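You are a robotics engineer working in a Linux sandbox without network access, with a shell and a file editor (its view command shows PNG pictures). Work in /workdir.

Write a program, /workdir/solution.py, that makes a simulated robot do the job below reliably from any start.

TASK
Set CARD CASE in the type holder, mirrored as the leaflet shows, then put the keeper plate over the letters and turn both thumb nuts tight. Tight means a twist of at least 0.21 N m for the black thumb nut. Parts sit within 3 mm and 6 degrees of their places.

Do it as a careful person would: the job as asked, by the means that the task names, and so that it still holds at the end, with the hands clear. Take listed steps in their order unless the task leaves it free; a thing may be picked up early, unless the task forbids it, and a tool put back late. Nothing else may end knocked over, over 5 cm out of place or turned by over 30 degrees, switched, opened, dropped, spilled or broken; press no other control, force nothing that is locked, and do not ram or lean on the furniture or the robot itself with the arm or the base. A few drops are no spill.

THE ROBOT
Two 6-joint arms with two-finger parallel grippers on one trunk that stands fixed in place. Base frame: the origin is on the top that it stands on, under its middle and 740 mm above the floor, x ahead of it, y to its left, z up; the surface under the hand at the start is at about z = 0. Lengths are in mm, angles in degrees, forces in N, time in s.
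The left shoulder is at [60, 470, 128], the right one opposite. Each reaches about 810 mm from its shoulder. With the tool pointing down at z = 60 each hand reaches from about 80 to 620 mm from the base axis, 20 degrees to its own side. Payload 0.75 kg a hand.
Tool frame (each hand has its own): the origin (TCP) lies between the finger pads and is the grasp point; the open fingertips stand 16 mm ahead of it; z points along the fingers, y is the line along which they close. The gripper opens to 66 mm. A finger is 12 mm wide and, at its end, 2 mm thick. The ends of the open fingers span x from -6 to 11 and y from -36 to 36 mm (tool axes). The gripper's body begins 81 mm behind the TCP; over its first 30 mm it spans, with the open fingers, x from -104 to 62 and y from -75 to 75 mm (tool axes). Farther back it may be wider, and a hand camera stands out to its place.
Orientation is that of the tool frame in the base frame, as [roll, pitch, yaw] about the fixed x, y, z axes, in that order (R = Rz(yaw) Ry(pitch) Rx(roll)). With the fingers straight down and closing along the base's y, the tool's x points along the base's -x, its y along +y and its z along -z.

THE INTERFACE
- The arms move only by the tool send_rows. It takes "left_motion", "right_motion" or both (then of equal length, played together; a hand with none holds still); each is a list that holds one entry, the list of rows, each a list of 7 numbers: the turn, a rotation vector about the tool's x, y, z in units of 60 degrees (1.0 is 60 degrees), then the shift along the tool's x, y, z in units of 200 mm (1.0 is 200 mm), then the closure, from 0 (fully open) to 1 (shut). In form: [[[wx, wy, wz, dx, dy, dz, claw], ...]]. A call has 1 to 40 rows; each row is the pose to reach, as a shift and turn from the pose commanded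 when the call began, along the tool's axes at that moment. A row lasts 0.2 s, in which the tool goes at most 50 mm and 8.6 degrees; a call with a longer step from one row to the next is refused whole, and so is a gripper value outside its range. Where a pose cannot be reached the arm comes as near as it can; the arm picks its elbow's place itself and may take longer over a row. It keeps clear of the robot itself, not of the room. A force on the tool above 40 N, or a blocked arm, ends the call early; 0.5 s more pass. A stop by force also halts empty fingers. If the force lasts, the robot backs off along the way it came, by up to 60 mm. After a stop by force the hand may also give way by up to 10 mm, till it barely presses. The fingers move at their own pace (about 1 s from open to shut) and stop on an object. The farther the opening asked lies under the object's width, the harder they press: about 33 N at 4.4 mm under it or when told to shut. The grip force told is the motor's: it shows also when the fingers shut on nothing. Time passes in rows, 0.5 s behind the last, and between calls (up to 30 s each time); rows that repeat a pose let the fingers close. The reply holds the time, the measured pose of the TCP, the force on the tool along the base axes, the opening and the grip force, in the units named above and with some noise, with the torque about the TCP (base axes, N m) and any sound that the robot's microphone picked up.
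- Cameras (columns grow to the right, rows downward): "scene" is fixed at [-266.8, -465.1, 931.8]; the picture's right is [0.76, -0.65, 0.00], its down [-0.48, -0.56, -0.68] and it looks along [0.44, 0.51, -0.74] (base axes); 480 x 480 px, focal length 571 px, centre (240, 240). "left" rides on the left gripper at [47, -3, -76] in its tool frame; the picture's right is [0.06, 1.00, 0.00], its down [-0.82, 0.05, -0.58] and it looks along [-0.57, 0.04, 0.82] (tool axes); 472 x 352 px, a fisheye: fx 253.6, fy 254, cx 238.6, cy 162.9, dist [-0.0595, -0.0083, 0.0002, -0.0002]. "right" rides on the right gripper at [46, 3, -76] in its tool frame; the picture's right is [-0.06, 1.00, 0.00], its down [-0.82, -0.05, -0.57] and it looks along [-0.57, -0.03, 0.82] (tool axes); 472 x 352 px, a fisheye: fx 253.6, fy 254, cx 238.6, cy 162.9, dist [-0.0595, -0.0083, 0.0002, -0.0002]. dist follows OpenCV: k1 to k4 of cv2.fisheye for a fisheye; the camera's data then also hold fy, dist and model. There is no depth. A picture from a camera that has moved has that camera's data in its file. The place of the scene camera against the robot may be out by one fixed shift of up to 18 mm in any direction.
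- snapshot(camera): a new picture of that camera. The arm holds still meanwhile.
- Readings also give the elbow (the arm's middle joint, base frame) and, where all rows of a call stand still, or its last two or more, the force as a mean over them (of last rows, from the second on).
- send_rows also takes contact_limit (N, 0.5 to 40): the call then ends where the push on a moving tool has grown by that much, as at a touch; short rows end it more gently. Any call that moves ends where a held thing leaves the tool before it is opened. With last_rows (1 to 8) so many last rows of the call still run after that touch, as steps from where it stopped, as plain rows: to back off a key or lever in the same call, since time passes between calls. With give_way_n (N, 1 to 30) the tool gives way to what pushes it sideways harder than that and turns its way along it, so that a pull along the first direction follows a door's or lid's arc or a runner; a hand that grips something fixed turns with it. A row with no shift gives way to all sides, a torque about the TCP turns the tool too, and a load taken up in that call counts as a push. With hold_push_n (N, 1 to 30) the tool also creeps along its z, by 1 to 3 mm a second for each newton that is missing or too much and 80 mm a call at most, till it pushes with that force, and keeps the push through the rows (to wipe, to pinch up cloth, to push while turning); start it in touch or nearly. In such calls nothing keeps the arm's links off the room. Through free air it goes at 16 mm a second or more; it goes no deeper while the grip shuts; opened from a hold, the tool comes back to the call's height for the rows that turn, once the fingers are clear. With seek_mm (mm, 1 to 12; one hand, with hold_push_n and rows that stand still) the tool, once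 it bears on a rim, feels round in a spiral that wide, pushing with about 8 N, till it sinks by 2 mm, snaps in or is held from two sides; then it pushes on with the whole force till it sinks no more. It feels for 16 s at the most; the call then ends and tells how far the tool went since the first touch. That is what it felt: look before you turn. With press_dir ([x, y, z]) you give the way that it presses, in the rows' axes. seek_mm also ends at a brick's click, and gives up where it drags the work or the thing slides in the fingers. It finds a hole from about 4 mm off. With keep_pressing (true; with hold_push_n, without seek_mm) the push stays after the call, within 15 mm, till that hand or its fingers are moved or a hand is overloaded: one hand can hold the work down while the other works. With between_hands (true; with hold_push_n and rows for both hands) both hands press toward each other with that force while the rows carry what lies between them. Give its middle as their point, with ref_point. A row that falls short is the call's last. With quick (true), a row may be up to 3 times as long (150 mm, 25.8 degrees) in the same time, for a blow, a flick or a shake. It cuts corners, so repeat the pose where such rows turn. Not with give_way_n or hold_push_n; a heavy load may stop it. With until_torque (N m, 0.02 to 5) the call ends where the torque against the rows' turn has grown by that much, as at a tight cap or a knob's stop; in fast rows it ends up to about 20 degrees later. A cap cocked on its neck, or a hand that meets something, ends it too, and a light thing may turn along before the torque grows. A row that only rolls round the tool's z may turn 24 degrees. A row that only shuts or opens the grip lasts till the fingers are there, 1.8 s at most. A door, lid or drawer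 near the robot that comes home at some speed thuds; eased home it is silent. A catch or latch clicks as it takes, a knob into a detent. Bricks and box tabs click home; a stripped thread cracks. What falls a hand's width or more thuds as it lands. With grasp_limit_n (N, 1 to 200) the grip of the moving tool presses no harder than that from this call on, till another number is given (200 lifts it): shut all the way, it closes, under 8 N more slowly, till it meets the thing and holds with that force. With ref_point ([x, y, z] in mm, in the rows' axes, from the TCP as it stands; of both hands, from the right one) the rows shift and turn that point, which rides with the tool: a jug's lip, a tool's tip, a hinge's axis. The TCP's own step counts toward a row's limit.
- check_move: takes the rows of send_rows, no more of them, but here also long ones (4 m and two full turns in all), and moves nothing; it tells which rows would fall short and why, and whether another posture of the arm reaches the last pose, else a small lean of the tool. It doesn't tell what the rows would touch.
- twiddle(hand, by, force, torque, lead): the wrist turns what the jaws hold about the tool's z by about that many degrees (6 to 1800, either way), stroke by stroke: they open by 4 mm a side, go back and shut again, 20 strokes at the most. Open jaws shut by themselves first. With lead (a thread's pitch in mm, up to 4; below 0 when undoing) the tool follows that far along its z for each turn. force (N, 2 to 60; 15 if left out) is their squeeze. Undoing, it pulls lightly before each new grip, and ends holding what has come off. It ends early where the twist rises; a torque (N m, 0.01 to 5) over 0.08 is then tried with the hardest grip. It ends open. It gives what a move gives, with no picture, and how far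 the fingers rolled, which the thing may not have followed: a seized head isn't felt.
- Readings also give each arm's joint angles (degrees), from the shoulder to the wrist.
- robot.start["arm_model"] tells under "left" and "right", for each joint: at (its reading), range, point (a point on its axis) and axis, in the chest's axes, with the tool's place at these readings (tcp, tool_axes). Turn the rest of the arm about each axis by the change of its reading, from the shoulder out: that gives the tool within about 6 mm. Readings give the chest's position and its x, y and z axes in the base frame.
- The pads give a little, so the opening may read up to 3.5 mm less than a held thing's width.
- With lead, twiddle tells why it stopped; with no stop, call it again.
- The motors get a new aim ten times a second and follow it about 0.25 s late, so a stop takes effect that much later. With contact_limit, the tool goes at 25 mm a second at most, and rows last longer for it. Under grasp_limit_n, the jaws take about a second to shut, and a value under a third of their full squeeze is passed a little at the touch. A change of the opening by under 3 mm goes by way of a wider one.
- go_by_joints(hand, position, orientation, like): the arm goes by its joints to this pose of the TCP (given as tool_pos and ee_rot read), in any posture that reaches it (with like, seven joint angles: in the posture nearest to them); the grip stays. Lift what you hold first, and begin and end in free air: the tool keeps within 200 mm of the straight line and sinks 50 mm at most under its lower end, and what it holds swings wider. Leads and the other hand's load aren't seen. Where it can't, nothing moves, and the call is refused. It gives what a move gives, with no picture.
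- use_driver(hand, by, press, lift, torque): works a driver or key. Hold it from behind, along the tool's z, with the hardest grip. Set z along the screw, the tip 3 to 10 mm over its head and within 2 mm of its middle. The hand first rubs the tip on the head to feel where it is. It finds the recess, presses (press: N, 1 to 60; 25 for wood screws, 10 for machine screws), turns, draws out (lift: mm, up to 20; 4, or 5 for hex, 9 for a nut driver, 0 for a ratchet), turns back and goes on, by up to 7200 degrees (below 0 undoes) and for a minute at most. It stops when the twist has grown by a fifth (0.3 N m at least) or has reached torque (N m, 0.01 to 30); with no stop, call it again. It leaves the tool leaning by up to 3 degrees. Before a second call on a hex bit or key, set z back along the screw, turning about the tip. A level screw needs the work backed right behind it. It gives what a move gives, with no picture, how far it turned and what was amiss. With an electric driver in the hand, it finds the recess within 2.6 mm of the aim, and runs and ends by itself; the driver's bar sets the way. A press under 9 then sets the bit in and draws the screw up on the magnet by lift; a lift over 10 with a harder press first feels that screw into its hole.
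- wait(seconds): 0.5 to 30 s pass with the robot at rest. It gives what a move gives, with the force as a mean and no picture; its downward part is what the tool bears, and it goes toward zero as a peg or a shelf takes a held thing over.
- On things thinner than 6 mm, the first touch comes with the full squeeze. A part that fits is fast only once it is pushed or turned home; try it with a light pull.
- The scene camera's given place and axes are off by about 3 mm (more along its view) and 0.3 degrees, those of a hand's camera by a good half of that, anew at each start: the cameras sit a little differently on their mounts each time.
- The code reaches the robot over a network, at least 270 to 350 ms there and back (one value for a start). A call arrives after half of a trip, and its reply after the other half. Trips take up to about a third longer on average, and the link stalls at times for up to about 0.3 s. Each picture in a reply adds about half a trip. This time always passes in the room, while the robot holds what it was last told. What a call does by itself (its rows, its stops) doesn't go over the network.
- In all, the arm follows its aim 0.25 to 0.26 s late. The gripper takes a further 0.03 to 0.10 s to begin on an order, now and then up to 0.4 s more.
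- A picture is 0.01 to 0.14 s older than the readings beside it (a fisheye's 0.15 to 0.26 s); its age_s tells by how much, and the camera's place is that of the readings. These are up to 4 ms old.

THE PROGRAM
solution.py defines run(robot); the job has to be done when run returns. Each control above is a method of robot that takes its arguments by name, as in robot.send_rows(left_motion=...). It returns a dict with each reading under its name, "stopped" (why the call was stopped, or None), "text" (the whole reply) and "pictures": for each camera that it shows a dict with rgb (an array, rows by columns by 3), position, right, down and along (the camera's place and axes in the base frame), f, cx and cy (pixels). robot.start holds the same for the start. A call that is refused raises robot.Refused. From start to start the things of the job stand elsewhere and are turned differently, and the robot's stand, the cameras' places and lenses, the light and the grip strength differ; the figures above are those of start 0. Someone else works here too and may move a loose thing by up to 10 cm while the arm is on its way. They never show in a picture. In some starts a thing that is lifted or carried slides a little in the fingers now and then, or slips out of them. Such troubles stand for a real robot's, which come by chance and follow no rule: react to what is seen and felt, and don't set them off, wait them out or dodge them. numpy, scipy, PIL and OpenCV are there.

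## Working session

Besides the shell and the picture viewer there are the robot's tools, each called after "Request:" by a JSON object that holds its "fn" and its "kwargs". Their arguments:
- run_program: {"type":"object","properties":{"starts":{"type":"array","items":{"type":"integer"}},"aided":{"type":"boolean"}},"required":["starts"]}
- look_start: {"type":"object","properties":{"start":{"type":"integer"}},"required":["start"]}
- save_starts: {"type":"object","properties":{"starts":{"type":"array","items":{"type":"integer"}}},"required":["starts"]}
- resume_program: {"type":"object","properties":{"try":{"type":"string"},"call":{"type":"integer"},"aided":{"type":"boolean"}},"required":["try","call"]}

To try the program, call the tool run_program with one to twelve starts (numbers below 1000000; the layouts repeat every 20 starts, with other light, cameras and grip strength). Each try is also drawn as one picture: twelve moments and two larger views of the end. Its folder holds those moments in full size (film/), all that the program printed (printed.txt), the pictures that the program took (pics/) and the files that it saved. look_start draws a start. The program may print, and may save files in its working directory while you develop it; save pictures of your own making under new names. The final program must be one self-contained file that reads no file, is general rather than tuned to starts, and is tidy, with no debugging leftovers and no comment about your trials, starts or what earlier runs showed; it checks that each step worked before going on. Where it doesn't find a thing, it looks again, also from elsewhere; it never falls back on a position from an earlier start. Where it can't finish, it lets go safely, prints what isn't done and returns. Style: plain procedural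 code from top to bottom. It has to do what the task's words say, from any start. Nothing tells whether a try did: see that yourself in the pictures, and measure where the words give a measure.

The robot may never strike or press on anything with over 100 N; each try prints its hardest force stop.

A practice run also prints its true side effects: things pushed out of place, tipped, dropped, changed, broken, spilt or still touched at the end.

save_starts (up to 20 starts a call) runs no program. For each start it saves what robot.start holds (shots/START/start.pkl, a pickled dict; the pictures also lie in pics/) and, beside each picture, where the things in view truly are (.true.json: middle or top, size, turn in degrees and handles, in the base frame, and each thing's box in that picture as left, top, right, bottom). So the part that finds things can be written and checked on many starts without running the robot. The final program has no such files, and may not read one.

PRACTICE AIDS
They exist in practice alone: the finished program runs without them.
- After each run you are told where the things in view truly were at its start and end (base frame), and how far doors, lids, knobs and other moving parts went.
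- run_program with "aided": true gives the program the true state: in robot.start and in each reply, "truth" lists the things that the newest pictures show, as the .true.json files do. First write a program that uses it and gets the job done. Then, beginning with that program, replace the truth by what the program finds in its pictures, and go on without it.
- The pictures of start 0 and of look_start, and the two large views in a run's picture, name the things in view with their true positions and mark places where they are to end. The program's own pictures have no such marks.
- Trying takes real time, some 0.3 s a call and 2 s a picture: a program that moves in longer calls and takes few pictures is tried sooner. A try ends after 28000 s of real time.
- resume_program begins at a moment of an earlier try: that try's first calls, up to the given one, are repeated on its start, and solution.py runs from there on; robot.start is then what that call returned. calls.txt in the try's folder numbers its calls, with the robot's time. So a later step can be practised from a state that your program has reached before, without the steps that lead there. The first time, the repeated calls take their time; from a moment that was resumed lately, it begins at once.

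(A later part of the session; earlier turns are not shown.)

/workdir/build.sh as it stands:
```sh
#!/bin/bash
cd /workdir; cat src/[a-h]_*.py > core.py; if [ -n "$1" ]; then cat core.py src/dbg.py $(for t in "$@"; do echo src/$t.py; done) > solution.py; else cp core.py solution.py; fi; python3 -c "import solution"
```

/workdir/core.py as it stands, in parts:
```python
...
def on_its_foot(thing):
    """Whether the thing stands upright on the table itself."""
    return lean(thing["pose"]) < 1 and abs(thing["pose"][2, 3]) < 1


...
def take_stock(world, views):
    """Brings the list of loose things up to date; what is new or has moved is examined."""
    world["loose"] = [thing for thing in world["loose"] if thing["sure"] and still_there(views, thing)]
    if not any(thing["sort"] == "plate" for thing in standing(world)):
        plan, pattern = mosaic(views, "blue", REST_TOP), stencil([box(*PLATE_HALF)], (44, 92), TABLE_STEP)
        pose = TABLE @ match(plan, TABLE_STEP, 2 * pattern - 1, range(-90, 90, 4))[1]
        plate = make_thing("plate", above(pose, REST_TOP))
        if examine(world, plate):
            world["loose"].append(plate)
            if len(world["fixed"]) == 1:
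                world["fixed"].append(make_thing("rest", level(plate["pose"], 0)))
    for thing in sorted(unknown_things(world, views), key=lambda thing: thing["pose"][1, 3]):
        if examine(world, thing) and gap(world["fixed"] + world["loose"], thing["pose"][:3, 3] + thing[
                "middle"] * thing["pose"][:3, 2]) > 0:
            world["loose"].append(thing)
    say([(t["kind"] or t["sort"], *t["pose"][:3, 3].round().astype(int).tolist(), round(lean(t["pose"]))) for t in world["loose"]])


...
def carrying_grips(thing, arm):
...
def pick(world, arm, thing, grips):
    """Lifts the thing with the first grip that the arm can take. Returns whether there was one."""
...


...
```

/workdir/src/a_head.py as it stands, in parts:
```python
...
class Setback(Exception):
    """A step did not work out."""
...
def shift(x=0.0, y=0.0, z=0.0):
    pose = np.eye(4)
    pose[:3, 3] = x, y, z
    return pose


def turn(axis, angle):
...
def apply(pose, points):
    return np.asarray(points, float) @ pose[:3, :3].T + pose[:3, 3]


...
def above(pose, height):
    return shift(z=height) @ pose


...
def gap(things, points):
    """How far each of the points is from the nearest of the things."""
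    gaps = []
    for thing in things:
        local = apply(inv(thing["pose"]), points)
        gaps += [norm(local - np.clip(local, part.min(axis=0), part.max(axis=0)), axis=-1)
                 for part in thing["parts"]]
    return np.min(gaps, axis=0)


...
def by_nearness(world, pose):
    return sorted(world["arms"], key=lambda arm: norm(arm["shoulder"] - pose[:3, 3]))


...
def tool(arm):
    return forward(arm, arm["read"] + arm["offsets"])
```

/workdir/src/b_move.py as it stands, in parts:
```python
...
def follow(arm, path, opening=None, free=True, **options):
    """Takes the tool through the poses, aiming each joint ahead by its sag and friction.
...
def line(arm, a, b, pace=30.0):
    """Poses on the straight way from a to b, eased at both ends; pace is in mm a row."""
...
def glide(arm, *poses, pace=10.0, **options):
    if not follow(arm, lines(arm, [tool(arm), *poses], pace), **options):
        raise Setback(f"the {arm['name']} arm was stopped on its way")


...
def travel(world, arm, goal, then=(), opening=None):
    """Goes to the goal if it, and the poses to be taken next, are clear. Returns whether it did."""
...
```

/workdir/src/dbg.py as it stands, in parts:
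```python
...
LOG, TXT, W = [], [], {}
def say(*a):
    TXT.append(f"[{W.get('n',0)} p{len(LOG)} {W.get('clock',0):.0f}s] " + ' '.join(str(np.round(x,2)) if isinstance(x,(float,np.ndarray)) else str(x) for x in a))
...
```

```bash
        return False
    thing["sure"], upright = False, thing["sort"] == "plate" or on_its_foot(thing)
    glide(arm, above(goal, 35), above(goal, 18))
    settle(arm, above(goal, 18), 2.0)
    glide(arm, goal, pace=6)
    settle(arm, goal)
    set_fingers(arm, 0.0, grasp_limit_n=200)
    held = inv(grip["pose"])
    held[[0, 2], 3] = (inv(tool(arm)) @ thing["pose"])[[0, 2], 3]
    say("pick", arm["name"], thing["kind"] or thing["sort"], "width", arm["width"], grip["width"], "tilt", 180 - lean(goal), grip["pose"][:3, 3])
    if abs(arm["width"] + 1.1 - grip["width"]) > (2.0 if upright else 6.0):
        raise Setback(f"the fingers missed the {thing['sort']}")
    arm["load"] = {"thing": thing, "held": held, "upright": upright}
    glide(arm, above(goal, HOVER + 5))
    return True


def let_go(arm, by=12.0):
    """Opens the fingers and draws the hand up."""
    set_fingers(arm, arm["width"] + by)
    arm["load"] = None
    glide(arm, above(tool(arm), 18), pace=5)
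    glide(arm, above(tool(arm), HOVER - 18))


def free_place(world, thing, rest, holds):
    """A bare place for the thing, turned as rest but for its yaw, where each (arm, grip) has room."""
    rest = grounded(thing, rest)
    if not all(off_table(rest @ hold) for _, hold in holds):
        return None
    spots = np.array([(x, y, 10.0) for x in range(110, 460, 15) for y in range(-360, 361, 15)])
    gaps = gap(standing(world, thing), spots) - (95 if thing["sort"] == "plate" else 30)
    reaches = np.array([norm(spots[:, :2] - arm["shoulder"][:2], axis=1) for arm, _ in holds])
    costs = reaches.max(axis=0) / 10 - np.minimum(gaps, 20) + norm(spots - thing["pose"][:3, 3], axis=1) / 20
    fit = (gaps > 0) & (norm(spots, axis=1) > 160) & np.all((reaches > 250) & (reaches < 620), axis=0)
    for x, y, _ in spots[fit][np.argsort(costs[fit])][:150]:
        places = [shift(x, y) @ turn("z", yaw) @ rest for yaw in range(0, 360, 30)]
        for place in sorted(places, key=lambda place: abs(joints(holds[-1][0], place @ holds[-1][1])[5])):
            if all(room(world, arm, above(place @ hold, height)) > 25
                   for arm, hold in holds for height in (HOVER + 20, 0)):
                return place
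    return None


def put_down(world, arm, place):
    thing, upright = arm["load"]["thing"], arm["load"]["upright"]
    goal = place @ inv(arm["load"]["held"])
    if not travel(world, arm, above(goal, HOVER), [above(goal, 5)]):
        raise Setback("there is no way to the free place")
    goal = place @ inv(check_load(arm))
    glide(arm, above(goal, 6))
    glide(arm, above(goal, -1.5), pace=3, free=False)
    thing["pose"] = level(tool(arm) @ arm["load"]["held"] @ shift(z=thing["middle"]), 0)
    let_go(arm)
    thing["sure"] = upright
    if not upright and not examine(world, thing):
        raise Setback(f"the {thing['sort']} is not where it was put")


def move_aside(world, thing, rest, next_hold):
    """Carries the thing to a free place where it can then be taken by the given (arm, grip)."""
    for arm in by_nearness(world, thing["pose"]):
        for grip in carrying_grips(thing, arm):
            if can_take(world, arm, thing, grip):
                place = free_place(world, thing, rest, [(arm, grip["pose"]), next_hold])
                if place is not None and pick(world, arm, thing, [grip]):
                    say("relay", arm["name"], to_six(place)[[0, 1, 5]])
                    return put_down(world, arm, place)
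    thing["sure"] = False
    raise Setback(f"the {thing['sort']} is out of reach")


def can_take(world, arm, thing, grip):
    goal = thing["pose"] @ grip["pose"]
    return all(room(world, arm, above(goal, z)) > 10 for z in (0, HOVER)) and opening_for(world, thing, grip)


def fetch(world, thing, arm, grips_for):
    """Gets the thing into the hand, by way of a free place if the hand can't take it where it is."""
    for _ in range(3):
        if pick(world, arm, thing, grips_for(thing, arm)):
            return
        move_aside(world, thing, np.eye(4), (arm, grips_for(thing, arm)[0]["pose"]))
    raise Setback(f"the {thing['sort']} is out of reach")


def raisings(thing):
    """Yields grips on a fallen thing, each with the more upright pose to which the hand can turn it."""
    pose = thing["pose"]
    for most in (84, 76, 70):
        swing = min(lean(pose), most)
        for grip in fallen_grips(thing, sorted(range(-52, 37, 4), key=lambda t: abs(abs(t + 8) - swing / 2))):
            closing = (pose @ grip["pose"])[:3, 1]
            for axis in (closing, -closing) if lean(pose) > 160 else (np.cross(pose[:3, 2], (0, 1e-9, 1)),):
                raised = grounded(thing, from_six(np.r_[0, 0, 0, swing * axis / norm(axis)]) @ pose)
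                hand = raised @ grip["pose"]
                if off_table(pose @ grip["pose"]) and off_table(above(hand, -4)) and abs(hand[2, 1]) < 0.35:
                    yield grip, above(raised, max(0.0, 1.5 - apply(hand, FINGER[:4])[:, 2].min()))


def stand_up(world, thing):
    """Brings a letter block or a nut that has fallen back onto its foot, a quarter turn at a time."""
    for _ in range(6):
        ways = list(raisings(thing))
        if not ways:
            break
        for arm, (grip, raised) in product(by_nearness(world, thing["pose"]), ways):
            if can_take(world, arm, thing, grip):
                place = free_place(world, thing, raised, [(arm, grip["pose"])])
                if place is not None and pick(world, arm, thing, [grip]):
                    say("raise", arm["name"], place[:3, 3], lean(place))
                    put_down(world, arm, place)
                    break
        else:
            move_aside(world, thing, thing["pose"], (by_nearness(world, thing["pose"])[0], ways[0][0]["pose"]))
        if on_its_foot(thing):
            return
    thing["sure"] = False
    raise Setback(f"a {thing['sort']} lies on its side")


def work_in(arm, goal, rim, push, wiggle=0.0):
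    """Lowers the held thing past a rim that it meets so many mm above the goal.

    It is set down a little aside each time until it sinks; push is the height aimed at.
    """
    drift, highest = np.zeros(2), rim
    for aside in [(0, 0)] * 2 + ring(1.5)[::6] + [(0, 0)] + ring(3.0)[::4] + [(0, 0)]:
        spot = shift(*aside) @ goal
        glide(arm, above(spot, highest + 3), pace=6, free=False)
        settle(arm, above(spot, highest + 3), 0.8)
        glide(arm, shift(*-drift, push) @ spot, pace=2, free=False)
        drift = np.clip(drift + 0.4 * (tool(arm)[:2, 3] - spot[:2, 3]), -1.5, 1.5)
        for radius in (wiggle, 1.6 * wiggle, 0):
            height = tool(arm)[2, 3] - goal[2, 3]
            say("work in", np.array(aside), tool(arm)[:3, 3] - goal[:3, 3])
            if height < highest - 2.4:
                return
            if not radius:
                break
            follow(arm, [shift(x, y, push) @ spot for x, y in ring(radius)[::2]], free=False)
        highest = np.clip(height, highest, rim + 1.5)
        glide(arm, above(tool(arm), 4), free=False)
    raise Setback(f"the {arm['load']['thing']['sort']} does not go down")


EOF
cat > src/g_job.py <<'EOF'
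# ---------------------------------------------------------------------------------------------
# The letters

def plan_seats(world):
    """The places of all parts in the order of setting; each row is filled from its far end."""
    holder, side = world["holder"], by_nearness(world, world["holder"])[0]["side"]
    seats = []
    for word, x, half in zip(WORDS, SLOT_X, SLOT_HALF_LENGTH):
        filled = 0.2 - half
        for rank, kind in enumerate(word[::side]):
            pose = holder @ shift(x, side * (filled + WIDTH[kind] / 2), SLOT_FLOOR) @ turn("z", -90)
            seats.append({**make_thing("letter", pose, kind), "last": rank == len(word) - 1})
            filled += WIDTH[kind]
    seats.append(make_thing("plate", above(holder, HOLDER_TOP)))
    for y in (STUD_Y, -STUD_Y):
        pose = shift(*apply(holder, (0, y, HOLDER_TOP + PLATE_THICK)))
        seats.append({**make_thing("nut", pose), "turned": 0.0, "tight": False})
    return seats


def part_for(world, arm, seat):
    """The loose thing for this seat that lies nearest to the arm."""
    things = [thing for thing in world["loose"] if (thing["sort"], thing["kind"]) == (seat["sort"], seat["kind"])]
    if not things:
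        raise Setback(f"no {name_of(seat)} is to be seen")
    return min(things, key=lambda thing: norm(arm["shoulder"] - thing["pose"][:3, 3]))


def name_of(thing):
    return f"letter {thing['kind']}" if thing["kind"] else thing["sort"]


def mark_set(world, seat):
    seat["sure"], world["loose"] = True, [thing for thing in world["loose"] if thing["sure"]]


def as_seen(world, view, seat):
    """The seat's pose, going by where this picture shows the holder."""
    if not fit_holder(view, world["holder"], 0):
        return seat["pose"]
    top = camera(view) @ view["holder"][0] @ shift(z=HOLDER_TOP)
    pose = level(top, top[2, 3] - HOLDER_TOP) @ inv(world["holder"]) @ seat["pose"]
    say("holder", view["share"], pose[:3, 3] - seat["pose"][:3, 3]) if norm(pose[:3, 3] - seat["pose"][:3, 3]) > 1 else 0
    return pose


def letter_offset(view, kind, pose):
    """How far along the slot the letter stands from the pose; None if it doesn't stand in the slot."""
    score, _, found = match_glyph(view, pose, kind, 10, [0])[0]
    along, across = (inv(pose) @ found)[:2, 3]
    say("seated?", kind, score, along, across)
    return along if score > 0.72 and abs(across) < 1.8 else None


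def check_rows(world):
    """Looks from two sides which letters stand in their places."""
    views = list(islice(peer(world, apply(world["holder"], (0, 0, 30)), 170, (15, 0, -15)), 2))
    for seat in world["seats"]:
        if seat["sort"] == "letter" and views:
            seat["sure"] = all(letter_offset(view, seat["kind"], seat["pose"]) is not None for view in views)


def set_letter(world, seat):
    """Lowers the block, leaning a little, onto the slot's rim, slides it across till it drops in,
    and closes it up to its neighbour."""
    arm, rim = by_nearness(world, world["holder"])[0], HOLDER_TOP - SLOT_FLOOR
    fetch(world, part_for(world, arm, seat), arm, setting_grips)
    pose, held = seat["pose"], arm["load"]["held"]

    def at(across, back, up, tilt=3.5):
        return pose @ shift(-arm["side"] * back, across, up) @ turn("x", -tilt) @ inv(held)

    def height():
        say("  at", to_six(inv(pose) @ tool(arm) @ held)[[1, 0, 2, 3, 4, 5]] * (1, -arm["side"], 1, -1, 1, 1), np.array(arm["reply"][arm["name"] + "_wrist_force"]))
        return (inv(pose) @ tool(arm) @ held)[2, 3]

    if not travel(world, arm, at(-2, 5, 55)):
        raise Setback("there is no way to the holder")
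    for attempt in range(4):
        glide(arm, at(-2, 5, 34))
        view = look(arm)
        pose, held = as_seen(world, view, seat), check_load(arm, view)
        settle(arm, at(-2, 5, 34), 2.0)
        glide(arm, at(-2, 5, rim + 3), pace=6)
        settle(arm, at(-2, 5, rim + 3), 1.2)
        back = -2 - attempt % 3 if seat["last"] else 5
        glide(arm, at(-2, back, rim + 2), at(-2, back, rim - 3), pace=2, free=False)
        for across in (3, 6, 9):
            if height() < rim - 4.5:
                break
            follow(arm, line(arm, at(across - 5, back, rim - 3), at(across, back, rim - 6), 1.2), free=False)
        glide(arm, at(0.5, back, 1, 1), pace=2, free=False)
        if height() < 6:
            break
        glide(arm, above(tool(arm), 25))
    else:
        raise Setback("the letter does not go into the slot")
    for left in (2, 1, 0):
        glide(arm, at(0, back, 2.5, 0), at(0, -3, 2.5, 0), at(0, -2, -0.5, 0), pace=2, free=False)
        height()  # dbg
        let_go(arm, 8)
        view = look(arm)
        along = letter_offset(view, seat["kind"], as_seen(world, view, seat))
        if along is None:
            raise Setback("the letter does not stand in its place")
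        if abs(along) < 2.3 or not left:
            break
        back = abs(along)
        glide(arm, at(0, back, 18, 0))
        settle(arm, at(0, back, 18, 0))
        glide(arm, at(0, back, 0, 0), pace=4)
        set_fingers(arm, 0.0)
    mark_set(world, seat)


# ---------------------------------------------------------------------------------------------
# The keeper plate

def lay_plate(world, seat):
    def ends(arm, hold):
        both = [seat["pose"] @ turn("z", yaw) for yaw in (0, 180)]
        both = [end for end in both if min(room(world, arm, above(end @ hold, z)) for z in (0, 70)) > 15]
        return sorted(both, key=lambda end: abs(joints(arm, end @ hold)[5]))

    def laying_grips(_, arm):
        return [grip for grip in plate_grips((0, 20, -20)) if ends(arm, grip["pose"])]

    plate = part_for(world, world["arms"][0], seat)
    arms = [arm for arm in by_nearness(world, plate["pose"]) if laying_grips(plate, arm)]
    if not arms:
        raise Setback("there is no way to the holder")
    arm, studs = arms[0], STUD_TOP - HOLDER_TOP
    fetch(world, plate, arm, laying_grips)
    hold = inv(arm["load"]["held"])
    for end, aside in product(ends(arm, hold), (45, -45) if seat["pose"][0, 3] < 200 else (-45, 45)):
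        if travel(world, arm, shift(aside, 0, 55) @ end @ hold, [end @ hold]):
            break
    else:
        raise Setback("there is no way to the holder")
    end = as_seen(world, look(arm), seat) @ inv(seat["pose"]) @ end
    glide(arm, above(end @ hold, 50), above(end @ hold, studs + 18))
    goal = end @ inv(check_load(arm))
    work_in(arm, goal, studs - 0.5, studs - 6, 3.0)
    for push, radius in ((8, 0), (6, 2), (-1, 0), (-1, 3), (-1, 4.5), (-1, 0)):
        if tool(arm)[2, 3] - goal[2, 3] > push + 3.5:
            glide(arm, above(goal, push), pace=2, free=False)
            follow(arm, [shift(x, y, push) @ goal for x, y in ring(radius)[::2 if radius else 32]], free=False)
            say("plate down", tool(arm)[:3, 3] - goal[:3, 3])
    if tool(arm)[2, 3] - goal[2, 3] > 5:
        raise Setback("the plate does not go down")
    let_go(arm)
    if not plate_lies_flat(look(arm), seat):
        raise Setback("the plate does not lie flat on the holder")
    mark_set(world, seat)


def plate_lies_flat(view, seat):
    pose, share = fit_plate(view, seat["pose"], 0, (2, 2, 4, 3, 3, 2))
    say("plate laid", share, to_six(inv(seat["pose"]) @ pose))
    return share > 0.3 and norm(pose[:3, 3] - seat["pose"][:3, 3]) < 3.5 and lean(pose) < 2.5


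# ---------------------------------------------------------------------------------------------
# The thumb nuts

def twist(arm):
    """The torque with which the last joint turns."""
    return abs(forward(arm, arm["read"])[:3, 2] @ arm["reply"][arm["name"] + "_torque"])


def roll(arm, to, pace=20.0, **options):
    """Turns the last joint alone to a reading. Returns whether it got there."""
    goal = np.r_[arm["aim"][:5], to]
    return send(arm, np.linspace(arm["aim"], goal, 2 + int(abs(to - arm["aim"][5]) / pace))[1:], **options)


def over_nut(arm, seat):
    """The tool's pose, rolled as it is now, with the fingertips beside the nut on its stud."""
    height = NUT_WAIST + 0.5 + FINGERTIP[2] + max(0.0, 7.5 - seat["turned"] * PITCH / 360)
    q = joints(arm, above(seat["pose"], height) @ downward(0))
    return forward(arm, np.r_[q[:5], arm["read"][5] + arm["offsets"][5]])


def roll_range(world, arm, seat):
    """The widest range of the last joint in which the hand can turn over the stud."""
    q, limits = joints(arm, over_nut(arm, seat)), []
    for way in (-1, 1):
        poses = [forward(arm, np.r_[q[:5], way * angle + arm["offsets"][5]]) for angle in range(0, 161, 10)]
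        count = ([room(world, arm, pose) > 18 for pose in poses] + [False]).index(False)
        while count > 3 and not allowed(arm, poses[:count]):
            count -= 1
        limits.append(way * 10.0 * max(count - 2, 3))
    return limits


def release_nut(arm, seat, angle):
    """Opens the fingers, keeping them round the nut, and rolls back to the angle."""
    set_fingers(arm, 2 * NUT_RADIUS + 10)
    settle(arm, over_nut(arm, seat), 2.0)
    roll(arm, angle)


def take_hold(arm, seat, angle, squeeze):
    release_nut(arm, seat, angle)
    settle(arm, over_nut(arm, seat))
    set_fingers(arm, 2 * NUT_RADIUS - 10, grasp_limit_n=squeeze)
    say("hold", tool(arm)[:3, 3] - over_nut(arm, seat)[:3, 3], arm["width"], arm["reply"][arm["name"] + "_grasp_force"])
    if abs(arm["width"] + 1 - 2 * NUT_RADIUS) > 2.5:
        raise Setback("the nut is not on the stud")


def stroke(arm, seat, low, high):
    """Turns the nut on by one stroke of the wrist. Returns whether it ran freely."""
    take_hold(arm, seat, low, 18)
    free = roll(arm, high, until_torque=0.14)
    seat["turned"] += arm["read"][5] - low
    say("stroke", low, high, seat["turned"], free, twist(arm), apart(tool(arm), seat["pose"]))
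    return free and twist(arm) < 0.2 and apart(tool(arm), seat["pose"]) < 4


def start_nut(world, seat):
    """Sets a nut on the stud and turns it until a light pull shows that the thread has taken."""
    arm, tip = by_nearness(world, seat["pose"])[0], STUD_TOP - seat["pose"][2, 3]
    fetch(world, part_for(world, arm, seat), arm, nut_grips)
    upright = seat["pose"] @ downward(inward(arm, seat["pose"]))
    if not travel(world, arm, above(upright @ shift(*-check_load(arm)[:3, 3]), 40)):
        raise Setback("there is no way to the holder")
    glide(arm, above(tool(arm), -20))
    work_in(arm, upright @ shift(*-check_load(arm)[:3, 3]), tip, tip - 7)
    load, arm["load"], seat["turned"] = arm["load"], None, 0.0
    low, high = roll_range(world, arm, seat)
    for _ in range(1 + int(500 / (high - low))):
        stroke(arm, seat, low, high)
    start = tool(arm)
    follow(arm, line(arm, start, above(start, 8), 2), free=False)
    say("pull", tool(arm)[2, 3] - start[2, 3], arm["width"])
    if tool(arm)[2, 3] - start[2, 3] > 4.5:
        arm["load"] = load
        raise Setback("the nut does not take the thread")
    mark_set(world, seat)


def tighten_nut(world, seat):
    """Runs the nut down, then turns it on in small steps with a firm grip until the twist is enough."""
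    arm = by_nearness(world, seat["pose"])[0]
    if apart(tool(arm), seat["pose"]) > 10:
        hover = above(seat["pose"], 80) @ downward(inward(arm, seat["pose"]))
        if not travel(world, arm, hover, opening=2 * NUT_RADIUS + 10):
            raise Setback("there is no way to the holder")
        settle(arm, above(over_nut(arm, seat), 20))
        glide(arm, over_nut(arm, seat), pace=4)
    (low, high), margin = roll_range(world, arm, seat), 0.12
    for _ in range(12 + int(2500 / (high - low))):
        if stroke(arm, seat, low, high):
            continue
        take_hold(arm, seat, -20.0, 200)
        twists = [0.0]
        while len(twists) < (14 if max(twists) > 0.18 else 4) and not seat["tight"]:
            roll(arm, arm["aim"][5] + 3)
            twists.append(twist(arm))
            seat["tight"] = twists[-1] > TIGHT + WRIST_FRICTION + margin
        say("  twists", np.array(twists))
        if seat["tight"]:
            break
        margin = 0.03 + 0.75 * (margin - 0.03)
    release_nut(arm, seat, 0.0)
    glide(arm, above(tool(arm), HOVER))
    pose, share = fit_nut(look(arm), seat["pose"], 0, (0.4, 0.4, 5, 0.01, 0.01, 0.01))
    say("nut", share, pose[:3, 3] - seat["pose"][:3, 3])
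    if not seat["tight"] or (share > 0.4 and pose[2, 3] - seat["pose"][2, 3] > 4.5):
        seat["tight"] = False
        raise Setback("the nut does not get tight on the plate")


EOF
cat > src/h_run.py <<'EOF'
# ---------------------------------------------------------------------------------------------
# The job

def empty_hands(world):
    """Sets down whatever is held and takes both hands out of the way."""
    for arm in world["arms"]:
        if arm["load"]:
            set_fingers(arm, 0.0)
        if arm["width"] < 8:
            arm["load"] = None
        elif not arm["load"] and arm["opening"] < arm["width"] - 3:
            set_fingers(arm, arm["width"] + 9)
        if tool(arm)[2, 3] < 100:
            glide(arm, above(tool(arm), 110 - tool(arm)[2, 3]), free=False)
        if arm["load"]:
            thing, held = arm["load"]["thing"], arm["load"]["held"]
            rest, arm["load"]["upright"] = np.eye(4) if arm["load"]["upright"] else tool(arm) @ held, False
            place = free_place(world, thing, rest, [(arm, inv(held))])
            put_down(world, arm, thing["pose"] if place is None else place)
    for arm in world["arms"]:
        if not arm["parked"]:
            park(world, arm)


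def look_again(world):
    """Finds out anew what is in its place and where the rest lies."""
    views = [view for arm in world["arms"] for view in survey(arm)]
    plate = next(seat for seat in world["seats"] if seat["sort"] == "plate")
    if not plate["sure"]:
        over = peer(world, plate["pose"][:3, 3], 200, (15, 0, -15))
        plate["sure"] = any(plate_lies_flat(view, plate) for view in islice(over, 1))
    if not plate["sure"]:
        check_rows(world)
    take_stock(world, views)


def do_job(world):
    """Takes the steps that are still to be done."""
    for thing in world["loose"]:
        if thing["sort"] != "plate" and not on_its_foot(thing):
            stand_up(world, thing)
    *letters, plate, first_nut, second_nut = world["seats"]
    for seat in letters:
        if not seat["sure"]:
            set_letter(world, seat)
    if not plate["sure"]:
        check_rows(world)
        if not all(seat["sure"] for seat in letters):
            raise Setback("a letter has left its place")
        lay_plate(world, plate)
    for seat in (first_nut, second_nut):
        if not seat["sure"]:
            start_nut(world, seat)
        if not seat["tight"]:
            tighten_nut(world, seat)


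def run(robot):
    world = {"arms": [make_arm(robot, "left", 1), make_arm(robot, "right", -1)],
             "fixed": [], "loose": [], "seats": []}
    W["world"] = world  # dbg
    reasons = []
    while len(reasons) < 20 and reasons[-5:] != reasons[-1:] * 5 or not reasons:
        try:
            if world["seats"]:
                empty_hands(world)
                look_again(world)
            else:
                views = get_ready(world)
                world["seats"] = plan_seats(world)
                take_stock(world, views)
            do_job(world)
            break
        except (Setback, robot.Refused) as setback:
            say("SETBACK", setback)
            reasons.append(str(setback))
    else:
        missing = [name_of(seat) for seat in world["seats"] if not seat.get("tight", seat["sure"])]
        print(f"Not done: {', '.join(missing) or 'anything'}. Reason: {reasons[-1]}.")
    for _ in range(3):
        try:
            return empty_hands(world)
        except (Setback, robot.Refused) as setback:
            reasons.append(str(setback))
    print(f"The hands are not clear. Reason: {reasons[-1]}.")


EOF
sed -i 's/^from itertools import islice/from itertools import islice, product/' src/a_head.py
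sed -i "s/'numbers','things'/'numbers','loose','fixed','seats'/" src/dbg.py
./build.sh full; python3 -m pyflakes core.py 2>&1 | grep -v "'say'" | head
```

```text
python3.13: No module named pyflakes
```

```bash
cd /workdir && cat > ed.py <<'EOF'
def sub(f, a, b):
    import glob
    f=glob.glob('/workdir/src/%s_*.py'%f)[0] if len(f)==1 else f
    s=open(f).read(); assert s.count(a)==1,(f,s.count(a),a); open(f,'w').write(s.replace(a,b))
EOF
python3 - <<'EOF'
from ed import sub
sub('a','''    gaps = []
''','''    gaps = [np.full(np.shape(points)[:-1], np.inf)]
''')
sub('e','''        if examine(world, thing) and gap(world["fixed"] + world["loose"], thing["pose"][:3, 3] + thing[
                "middle"] * thing["pose"][:3, 2]) > 0:''','''        if examine(world, thing) and gap(world["loose"], apply(thing["pose"], (0, 0, thing["middle"]))) > 0:''')
EOF
cat >> src/dbg.py <<'EOF'
_examine = examine
def examine(world, thing):
    ok = _examine(world, thing)
    if W.get('truth') and not thing['kind']:
        c = apply(thing['pose'], (0, 0, thing['middle']))
        t = min(W['truth'], key=lambda t: norm(np.array(t['centre']) - c))
        say('   examined', ok, 'TRUE', t['name'], t['centre'], t['yaw'], t['tilt'])
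    return ok
EOF
cat > src/t5.py <<'EOF'
_do_job = do_job
def do_job(world):
    dice = np.random.default_rng(int(abs(world['holder'][0, 3]) * 1000) + W.get('n', 0))
    for thing in world["loose"]:
        if thing["sort"] != "plate" and not on_its_foot(thing):
            stand_up(world, thing)
    W['round'] = W.get('round', 0) + 1
    if W['round'] > 2: return
    letters = [t for t in world['loose'] if t['sort'] == 'letter']
    for thing in [letters[k] for k in dice.choice(len(letters), 3, replace=False)] + [t for t in world['loose'] if t['sort'] == 'nut']:
        arm = by_nearness(world, thing['pose'])[0]
        if pick(world, arm, thing, carrying_grips(thing, arm)):
            for tilt in dice.permutation([-85, -70, -50, 55, 70]) if dice.random() < 0.75 else [0]:
                if travel(world, arm, above(tool(arm), 10 + 20 * (tilt > 0)) @ turn('y', tilt)): break
            say('DROP', name_of(thing), tilt)
            follow(arm, line(arm, tool(arm), shift(*dice.normal(0, 8, 2), 10) @ tool(arm), 5), 50); arm['load'] = None
            glide(arm, above(tool(arm), 50))
    raise Setback('round %d' % W['round'])
EOF
./build.sh t5 full
```

```text
(no output)
```

Request:
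{"fn": "run_program", "kwargs": {"starts": [9,10,12,14], "aided": true}}

```text
start 9: the program ran to its end; ended at 2144 s after 975 calls; force stops 0; side effects: none; picture: runs/017_start9/film.png
truly, at the start (base frame, mm): brass letter c block middle [265.0, 231.0, 13.0], turned 93.0 degrees; brass letter a block middle [113.0, 33.0, 13.0], turned -41.0 degrees; brass letter r block middle [189.0, 286.0, 13.0], turned -83.0 degrees; brass letter d block middle [403.0, -346.0, 13.0], turned 25.0 degrees; brass letter c block middle [322.0, -46.0, 13.0], turned 91.0 degrees; brass letter a block middle [340.0, 144.0, 13.0], turned 0.0 degrees; brass letter s block middle [197.0, 188.0, 13.0], turned -61.0 degrees; brass letter e block middle [154.0, 38.0, 13.0], turned -85.0 degrees; blue keeper plate middle [265.0, -250.0, 18.0], turned 8.0 degrees; black thumb nut middle [255.0, 344.0, 8.0], turned 171.0 degrees; black thumb nut middle [121.0, -97.0, 8.0], turned -95.0 degrees; brass letter n block middle [310.0, 285.0, 13.0], turned -94.0 degrees; brass letter p block middle [215.0, -175.0, 13.0], turned -85.0 degrees; leaflet middle [533.0, 116.0, 133.0], turned -85.0 degrees; plate rest middle [265.0, -250.0, 7.0], turned -83.0 degrees
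truly, at the end (base frame, mm): brass letter c block middle [294.0, 344.0, 13.0], turned -56.0 degrees; brass letter a block middle [113.0, 33.0, 13.0], turned -41.0 degrees; brass letter r block middle [189.0, 286.0, 13.0], turned -83.0 degrees; brass letter d block middle [399.0, -348.0, 13.0], turned 33.0 degrees; brass letter c block middle [127.0, -226.0, 13.0], turned 30.0 degrees; brass letter a block middle [249.0, 300.0, 13.0], turned -44.0 degrees; brass letter s block middle [197.0, 188.0, 13.0], turned -61.0 degrees; brass letter e block middle [155.0, 39.0, 13.0], turned -86.0 degrees; blue keeper plate middle [265.0, -250.0, 18.0], turned 8.0 degrees; black thumb nut middle [216.0, 302.0, 14.0], turned -7.0 degrees; black thumb nut middle [108.0, -161.0, 14.0], turned -174.0 degrees; brass letter n block middle [310.0, 285.0, 13.0], turned -94.0 degrees; plate rest middle [265.0, -250.0, 7.0], turned -83.0 degrees

start 10: the program ran to its end; ended at 529 s after 246 calls; force stops 0; side effects: none; picture: runs/017_start10/film.png
truly, at the start (base frame, mm): brass letter c block middle [125.0, 257.0, 13.0], turned 30.0 degrees; brass letter a block middle [270.0, 11.0, 13.0], turned 155.0 degrees; brass letter r block middle [247.0, 249.0, 13.0], turned -1.0 degrees; brass letter d block middle [430.0, 70.0, 13.0], turned 118.0 degrees; brass letter c block middle [134.0, -67.0, 13.0], turned 70.0 degrees; brass letter a block middle [458.0, -46.0, 13.0], turned -160.0 degrees; brass letter s block middle [249.0, -65.0, 13.0], turned 35.0 degrees; brass letter e block middle [126.0, 303.0, 13.0], turned -34.0 degrees; blue keeper plate middle [332.0, -226.0, 18.0], turned -11.0 degrees; black thumb nut middle [428.0, 228.0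, 8.0], turned -31.0 degrees; black thumb nut middle [481.0, 122.0, 8.0], turned -15.0 degrees; brass letter n block middle [410.0, 335.0, 13.0], turned -94.0 degrees; brass letter p block middle [315.0, -125.0, 13.0], turned -85.0 degrees; plate rest middle [332.0, -226.0, 7.0], turned -102.0 degrees; leaflet middle [642.0, 118.0, 133.0], turned -84.0 degrees
truly, at the end (base frame, mm): brass letter c block middle [125.0, 257.0, 13.0], turned 30.0 degrees; brass letter a block middle [270.0, 11.0, 13.0], turned 155.0 degrees; brass letter r block middle [247.0, 249.0, 13.0], turned -1.0 degrees; brass letter d block middle [430.0, 70.0, 13.0], turned 118.0 degrees; brass letter c block middle [134.0, -67.0, 13.0], turned 70.0 degrees; brass letter a block middle [458.0, -46.0, 13.0], turned -160.0 degrees; brass letter s block middle [249.0, -65.0, 13.0], turned 35.0 degrees; brass letter e block middle [126.0, 303.0, 13.0], turned -34.0 degrees; blue keeper plate middle [332.0, -226.0, 18.0], turned -11.0 degrees; black thumb nut middle [428.0, 228.0, 8.0], turned -31.0 degrees; black thumb nut middle [481.0, 122.0, 8.0], turned -15.0 degrees; brass letter n block middle [410.0, 335.0, 13.0], turned -94.0 degrees; plate rest middle [332.0, -226.0, 7.0], turned -102.0 degrees
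Not done: anything. Reason: the right hand can't make out the type holder.

start 12: the program ran to its end; ended at 1052 s after 506 calls; force stops 0; side effects: none; picture: runs/017_start12/film.png
truly, at the start (base frame, mm): brass letter c block middle [131.0, -32.0, 13.0], turned 32.0 degrees; brass letter a block middle [389.0, 54.0, 13.0], turned -65.0 degrees; brass letter r block middle [203.0, 79.0, 13.0], turned -171.0 degrees; brass letter d block middle [340.0, 29.0, 13.0], turned 56.0 degrees; brass letter c block middle [289.0, -213.0, 13.0], turned -13.0 degrees; brass letter a block middle [349.0, -191.0, 13.0], turned -173.0 degrees; brass letter s block middle [241.0, 173.0, 13.0], turned 55.0 degrees; brass letter e block middle [102.0, 230.0, 13.0], turned -156.0 degrees; blue keeper plate middle [248.0, -418.0, 18.0], turned -5.0 degrees; black thumb nut middle [181.0, -130.0, 8.0], turned 26.0 degrees; black thumb nut middle [70.0, 38.0, 8.0], turned -99.0 degrees; brass letter n block middle [360.0, 185.0, 13.0], turned -94.0 degrees; leaflet middle [573.0, -145.0, 133.0], turned -86.0 degrees; brass letter p block middle [265.0, -275.0, 13.0], turned -85.0 degrees; plate rest middle [248.0, -418.0, 7.0], turned -96.0 degrees
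truly, at the end (base frame, mm): brass letter c block middle [131.0, -32.0, 13.0], turned 32.0 degrees; brass letter a block middle [389.0, 54.0, 13.0], turned -65.0 degrees; brass letter r block middle [203.0, 79.0, 13.0], turned -171.0 degrees; brass letter d block middle [340.0, 29.0, 13.0], turned 56.0 degrees; brass letter c block middle [289.0, -213.0, 13.0], turned -13.0 degrees; brass letter a block middle [349.0, -191.0, 13.0], turned -173.0 degrees; brass letter s block middle [241.0, 173.0, 13.0], turned 55.0 degrees; brass letter e block middle [102.0, 230.0, 13.0], turned -156.0 degrees; blue keeper plate middle [248.0, -418.0, 18.0], turned -5.0 degrees; black thumb nut middle [122.0, -224.0, 14.0], turned -74.0 degrees; black thumb nut middle [70.0, 38.0, 8.0], turned -99.0 degrees; plate rest middle [248.0, -418.0, 7.0], turned -96.0 degrees; brass letter p block middle [265.0, -275.0, 13.0], turned -85.0 degrees
Not done: letter D, letter R, letter A, letter C, letter E, letter S, letter A, letter C, plate, nut, nut. Reason: the nut is out of reach.

start 14: the program ran to its end; ended at 6087 s after 2844 calls; force stops 4, the hardest at 42 N; side effects: none; picture: runs/017_start14/film.png
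truly, at the start (base frame, mm): brass letter c block middle [169.0, 384.0, 13.0], turned 144.0 degrees; brass letter a block middle [38.0, 156.0, 13.0], turned 134.0 degrees; brass letter r block middle [282.0, 414.0, 13.0], turned -35.0 degrees; brass letter d block middle [345.0, 18.0, 13.0], turned 122.0 degrees; brass letter c block middle [322.0, -149.0, 13.0], turned -106.0 degrees; brass letter a block middle [149.0, 173.0, 13.0], turned 171.0 degrees; brass letter s block middle [154.0, -37.0, 13.0], turned -94.0 degrees; brass letter e block middle [81.0, 202.0, 13.0], turned -165.0 degrees; blue keeper plate middle [222.0, -257.0, 18.0], turned 12.0 degrees; black thumb nut middle [213.0, 431.0, 8.0], turned 38.0 degrees; black thumb nut middle [420.0, -193.0, 8.0], turned 179.0 degrees; brass letter p block middle [215.0, -125.0, 13.0], turned -85.0 degrees; plate rest middle [222.0, -257.0, 7.0], turned -79.0 degrees; leaflet middle [540.0, 78.0, 133.0], turned -93.0 degrees; brass letter n block middle [310.0, 335.0, 13.0], turned -94.0 degrees
truly, at the end (base frame, mm): brass letter c block middle [169.0, 384.0, 13.0], turned 144.0 degrees; brass letter a block middle [38.0, 156.0, 13.0], turned 134.0 degrees; brass letter r block middle [282.0, 414.0, 13.0], turned -35.0 degrees; brass letter d block middle [345.0, 18.0, 13.0], turned 122.0 degrees; brass letter c block middle [357.0, -364.0, 13.0], turned -177.0 degrees; brass letter a block middle [149.0, 173.0, 13.0], turned 171.0 degrees; brass letter s block middle [140.0, -46.0, 13.0], turned -92.0 degrees; brass letter e block middle [111.0, 224.0, 13.0], turned -82.0 degrees; blue keeper plate middle [222.0, -257.0, 18.0], turned 12.0 degrees; black thumb nut middle [228.0, 285.0, 14.0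], turned 58.0 degrees; black thumb nut middle [291.0, -320.0, 14.0], turned 49.0 degrees; brass letter n block middle [310.0, 335.0, 13.0], turned -94.0 degrees; plate rest middle [222.0, -257.0, 7.0], turned -79.0 degrees
Not done: letter C, letter A, letter R, letter D, letter C, letter A, letter S, letter E, plate, nut, nut. Reason: the fingers missed the nut.
```

```bash
cd /workdir; grep -E "shape|examined|DROP|raise|relay|SETBACK|pick" runs/017_start9/say.txt | sed 's/brass letter//; s/black thumb//; s/  */ /g' | cut -c1-150 | head -75
```

```text
[67 p24 143s] examined True TRUE blue keeper plate [265.0, -250.0, 18.0] 8.0 0
[83 p29 178s] shape nut [119.88 -95.08 9. ] lean 87.24 [-0.72 -0.7 0.05] 13.4 0.52 [0. 0.01 0.02] [(np.float32(0.98), 91)]
[83 p29 178s] examined True TRUE nut [121.0, -97.0, 8.0] -95.0 0
[118 p40 242s] shape nut [254.47 342.94 9.32] lean 141.47 [-0.62 0.1 -0.78] 13.4 0.67 [0. 0. 0.] [(np.float32(0.975), 92)]
[118 p40 242s] examined True TRUE nut [255.0, 344.0, 8.0] 171.0 0
[127 p41 270s] pick right nut width 26.5 27.6 tilt 36.0 [-0.13 7.73 20.82]
[128 p41 272s] raise right [ 109.59 -225.1 0.45] 3.24
[146 p44 316s] shape nut [ 112.82 -224.52 12.65] lean 106.68 [-0.93 -0.23 -0.29] 13.4 0.12 [0.01 0. 0. ] [(np.float32(0.877), 104)]
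[146 p44 316s] examined False TRUE nut [117.0, -225.0, 14.0] 103.0 90
[146 p44 316s] SETBACK the nut is not where it was put
[190 p60 410s] shape nut [ 113.7 -223.91 11.33] lean 105.9 [-0.95 -0.15 -0.27] 13.4 0.1 [0. 0. 0.] [(np.float32(0.766), 64)]
[190 p60 410s] examined False TRUE nut [117.0, -225.0, 14.0] 103.0 90
[201 p63 439s] shape nut [254.45 342.59 10. ] lean 141.78 [-0.56 0.27 -0.79] 13.4 0.66 [0.01 0. 0. ] [(np.float32(0.989), 90)]
[201 p63 439s] examined True TRUE nut [255.0, 344.0, 8.0] 171.0 0
[208 p64 458s] pick left nut width 26.5 27.6 tilt 0.0 [ 1.24 4.94 -2.28]
[209 p64 460s] relay left [249.63 300.32 -29.75]
[226 p67 494s] shape nut [242.88 297.58 9.59] lean 139.57 [-0.31 0.57 -0.76] 13.4 0.66 [0. 0. 0.] [(np.float32(0.994), 85)]
[226 p67 494s] examined True TRUE nut [245.0, 300.0, 8.0] -160.0 0
[245 p68 521s] pick left nut width 26.9 27.6 tilt 32.0 [ 2.26 10.88 2.7 ]
[246 p68 524s] raise left [251.02 296.38 10.84] 69.57
[263 p71 559s] shape nut [226.75 307.78 10.05] lean 137.36 [-0.5 0.46 -0.74] 13.4 0.68 [0. 0. 0.] [(np.float32(0.988), 139)]
[263 p71 559s] examined True TRUE nut [228.0, 310.0, 8.0] -131.0 0
[270 p72 578s] pick left nut width 26.9 27.6 tilt 0.0 [ 3.06 5.19 -1.85]
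[271 p72 581s] relay left [249.86 301.49 -19.62]
[288 p75 616s] shape nut [244.76 297.44 10. ] lean 142.47 [-0.33 0.51 -0.79] 13.4 0.66 [0. 0. 0.] [(np.float32(0.992), 86)]
[288 p75 616s] examined True TRUE nut [246.0, 299.0, 8.0] -70.0 0
[303 p76 637s] pick left nut width 26.5 27.6 tilt 0.0 [ 0.17 4.94 -2.34]
[304 p76 639s] relay left [249.56 300.2 -34.34]
[321 p79 674s] shape nut [246.22 299.49 9.87] lean 142.11 [-0.46 0.4 -0.79] 13.4 0.68 [0. 0. 0.] [(np.float32(0.972), 90)]
[321 p79 674s] examined True TRUE nut [247.0, 301.0, 8.0] -12.0 0
[328 p80 690s] pick left nut width 26.9 27.6 tilt 0.0 [-0.85 4.95 -2.31]
[329 p80 693s] relay left [244.12 295.48 55.44]
[346 p83 728s] shape nut [247.59 301.5 9.78] lean 137.36 [-0.66 0.16 -0.74] 13.4 0.68 [0. 0. 0.] [(np.float32(0.982), 97)]
[346 p83 728s] examined True TRUE nut [248.0, 302.0, 8.0] -72.0 0
[355 p84 745s] pick left nut width 26.9 27.6 tilt 32.0 [ 1.15 13.25 10.08]
[356 p84 748s] raise left [246.46 305.84 7.45] 53.36
[373 p87 787s] shape nut [249.45 295.55 12.08] lean 118.59 [-0.26 0.84 -0.48] 13.4 0.31 [0. 0. 0.01] [(np.float32(0.955), 62)]
[373 p87 787s] examined False TRUE nut [251.0, 297.0, 14.0] -13.0 90
[373 p87 787s] SETBACK the nut is not where it was put
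[417 p103 881s] shape nut [ 113.49 -222.59 13.36] lean 118.91 [-0.72 -0.5 -0.48] 13.4 0.13 [0. 0. 0.02] [(np.float32(0.725), 62)]
[417 p103 881s] examined False TRUE nut [117.0, -225.0, 14.0] 103.0 90
[428 p106 910s] shape nut [249.34 295.72 12.33] lean 116.91 [-0.11 0.89 -0.45] 13.4 0.28 [0.01 0. 0.01] [(np.float32(0.868), 63)]
[428 p106 910s] examined False TRUE nut [251.0, 297.0, 14.0] -13.0 90
[435 p107 926s] pick left A width 13.9 15.0 tilt 0.0 [-3.6 0. 32.3]
[438 p107 934s] DROP letter A 70
[450 p108 963s] pick right C width 13.9 15.0 tilt 0.0 [-3.6 0. 32.3]
[453 p108 970s] DROP letter C 55
[465 p109 992s] pick right D width 13.9 15.0 tilt 0.0 [ 3.6 -0. 32.3]
[466 p109 994s] DROP letter D 55
[468 p109 999s] SETBACK round 1
[514 p126 1090s] shape nut [ 113.35 -223.59 11.1 ] lean 109.59 [-0.9 -0.28 -0.34] 13.4 0.15 [0.01 0. 0. ] [(np.float32(0.742), 62)]
[514 p126 1090s] examined False TRUE nut [117.0, -225.0, 14.0] 103.0 90
[530 p131 1128s] shape letter [ 320.03 -103.2 7.06] lean 88.47 [-0. 1. 0.03] 15.4 0.9 [0. 0. 0.] [(np.float32(0.941), 90)]
[530 p131 1128s] examined True TRUE c block [324.0, -104.0, 8.0] 91.0 90
[547 p136 1172s] shape letter [263.34 148.36 9.38] lean 90.16 [-1. 0.04 -0. ] 17.2 0.87 [0. 0. 0.] [(np.float32(0.949), 94)]
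[547 p136 1172s] examined True TRUE a block [267.0, 148.0, 9.0] 178.0 90
[557 p139 1200s] shape nut [249.77 295.94 12.28] lean 116.74 [-0.13 0.88 -0.45] 13.4 0.28 [0.01 0. 0.02] [(np.float32(0.921), 64)]
[557 p139 1200s] examined False TRUE nut [251.0, 297.0, 14.0] -13.0 90
[566 p140 1224s] pick right letter width 18.0 19.0 tilt 36.0 [-7.96 0. 20.65]
[567 p140 1227s] raise right [ 124.11 -225.52 0.61] 4.47
[577 p141 1251s] SETBACK the letter is out of reach
[621 p157 1343s] shape nut [ 85.03 -224.7 4.22] lean 90.18 [-0.82 -0.58 -0. ] 13.4 0.69 [0. 0.02 0. ] [(np.float32(0.988), 82)]
[621 p157 1343s] examined True TRUE nut [88.0, -227.0, 8.0] 131.0 180
[638 p162 1385s] shape letter [263.6 148.33 9.22] lean 90.0 [-1. 0. 0.] 17.2 0.89 [0. 0. 0.] [(np.float32(0.949), 91)]
[638 p162 1385s] examined True TRUE a block [267.0, 148.0, 9.0] 178.0 90
[648 p165 1412s] shape nut [249.01 295.18 12.32] lean 117.31 [-0.13 0.88 -0.46] 13.4 0.28 [0. 0. 0.01] [(np.float32(0.84), 61)]
[648 p165 1412s] examined False TRUE nut [251.0, 297.0, 14.0] -13.0 90
[661 p166 1444s] pick right nut width 26.9 27.6 tilt 48.0 [-10.37 -4.39 17.07]
[662 p166 1447s] raise right [ 109.92 -164.2 0.86] 6.18
[679 p169 1484s] shape nut [ 104.75 -160.71 12.33] lean 90.08 [-0.15 -0.99 -0. ] 13.4 0.26 [0. 0. 0.] [(np.float32(0.855), 80)]
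[679 p169 1484s] examined False TRUE nut [108.0, -161.0, 14.0] -174.0 90
[679 p169 1484s] SETBACK the nut is not where it was put
[723 p185 1580s] shape nut [ 105.62 -161.03 13.33] lean 87.1 [-0.16 -0.99 0.05] 13.4 0.25 [0. 0. 0.] [(np.float32(0.808), 85)]
[723 p185 1580s] examined False TRUE nut [108.0, -161.0, 14.0] -174.0 90
[734 p188 1611s] shape nut [249.1 295.28 11.6 ] lean 111.94 [ 0.06 0.93 -0.37] 13.4 0.3 [0. 0. 0.] [(np.float32(0.904), 62)]
```

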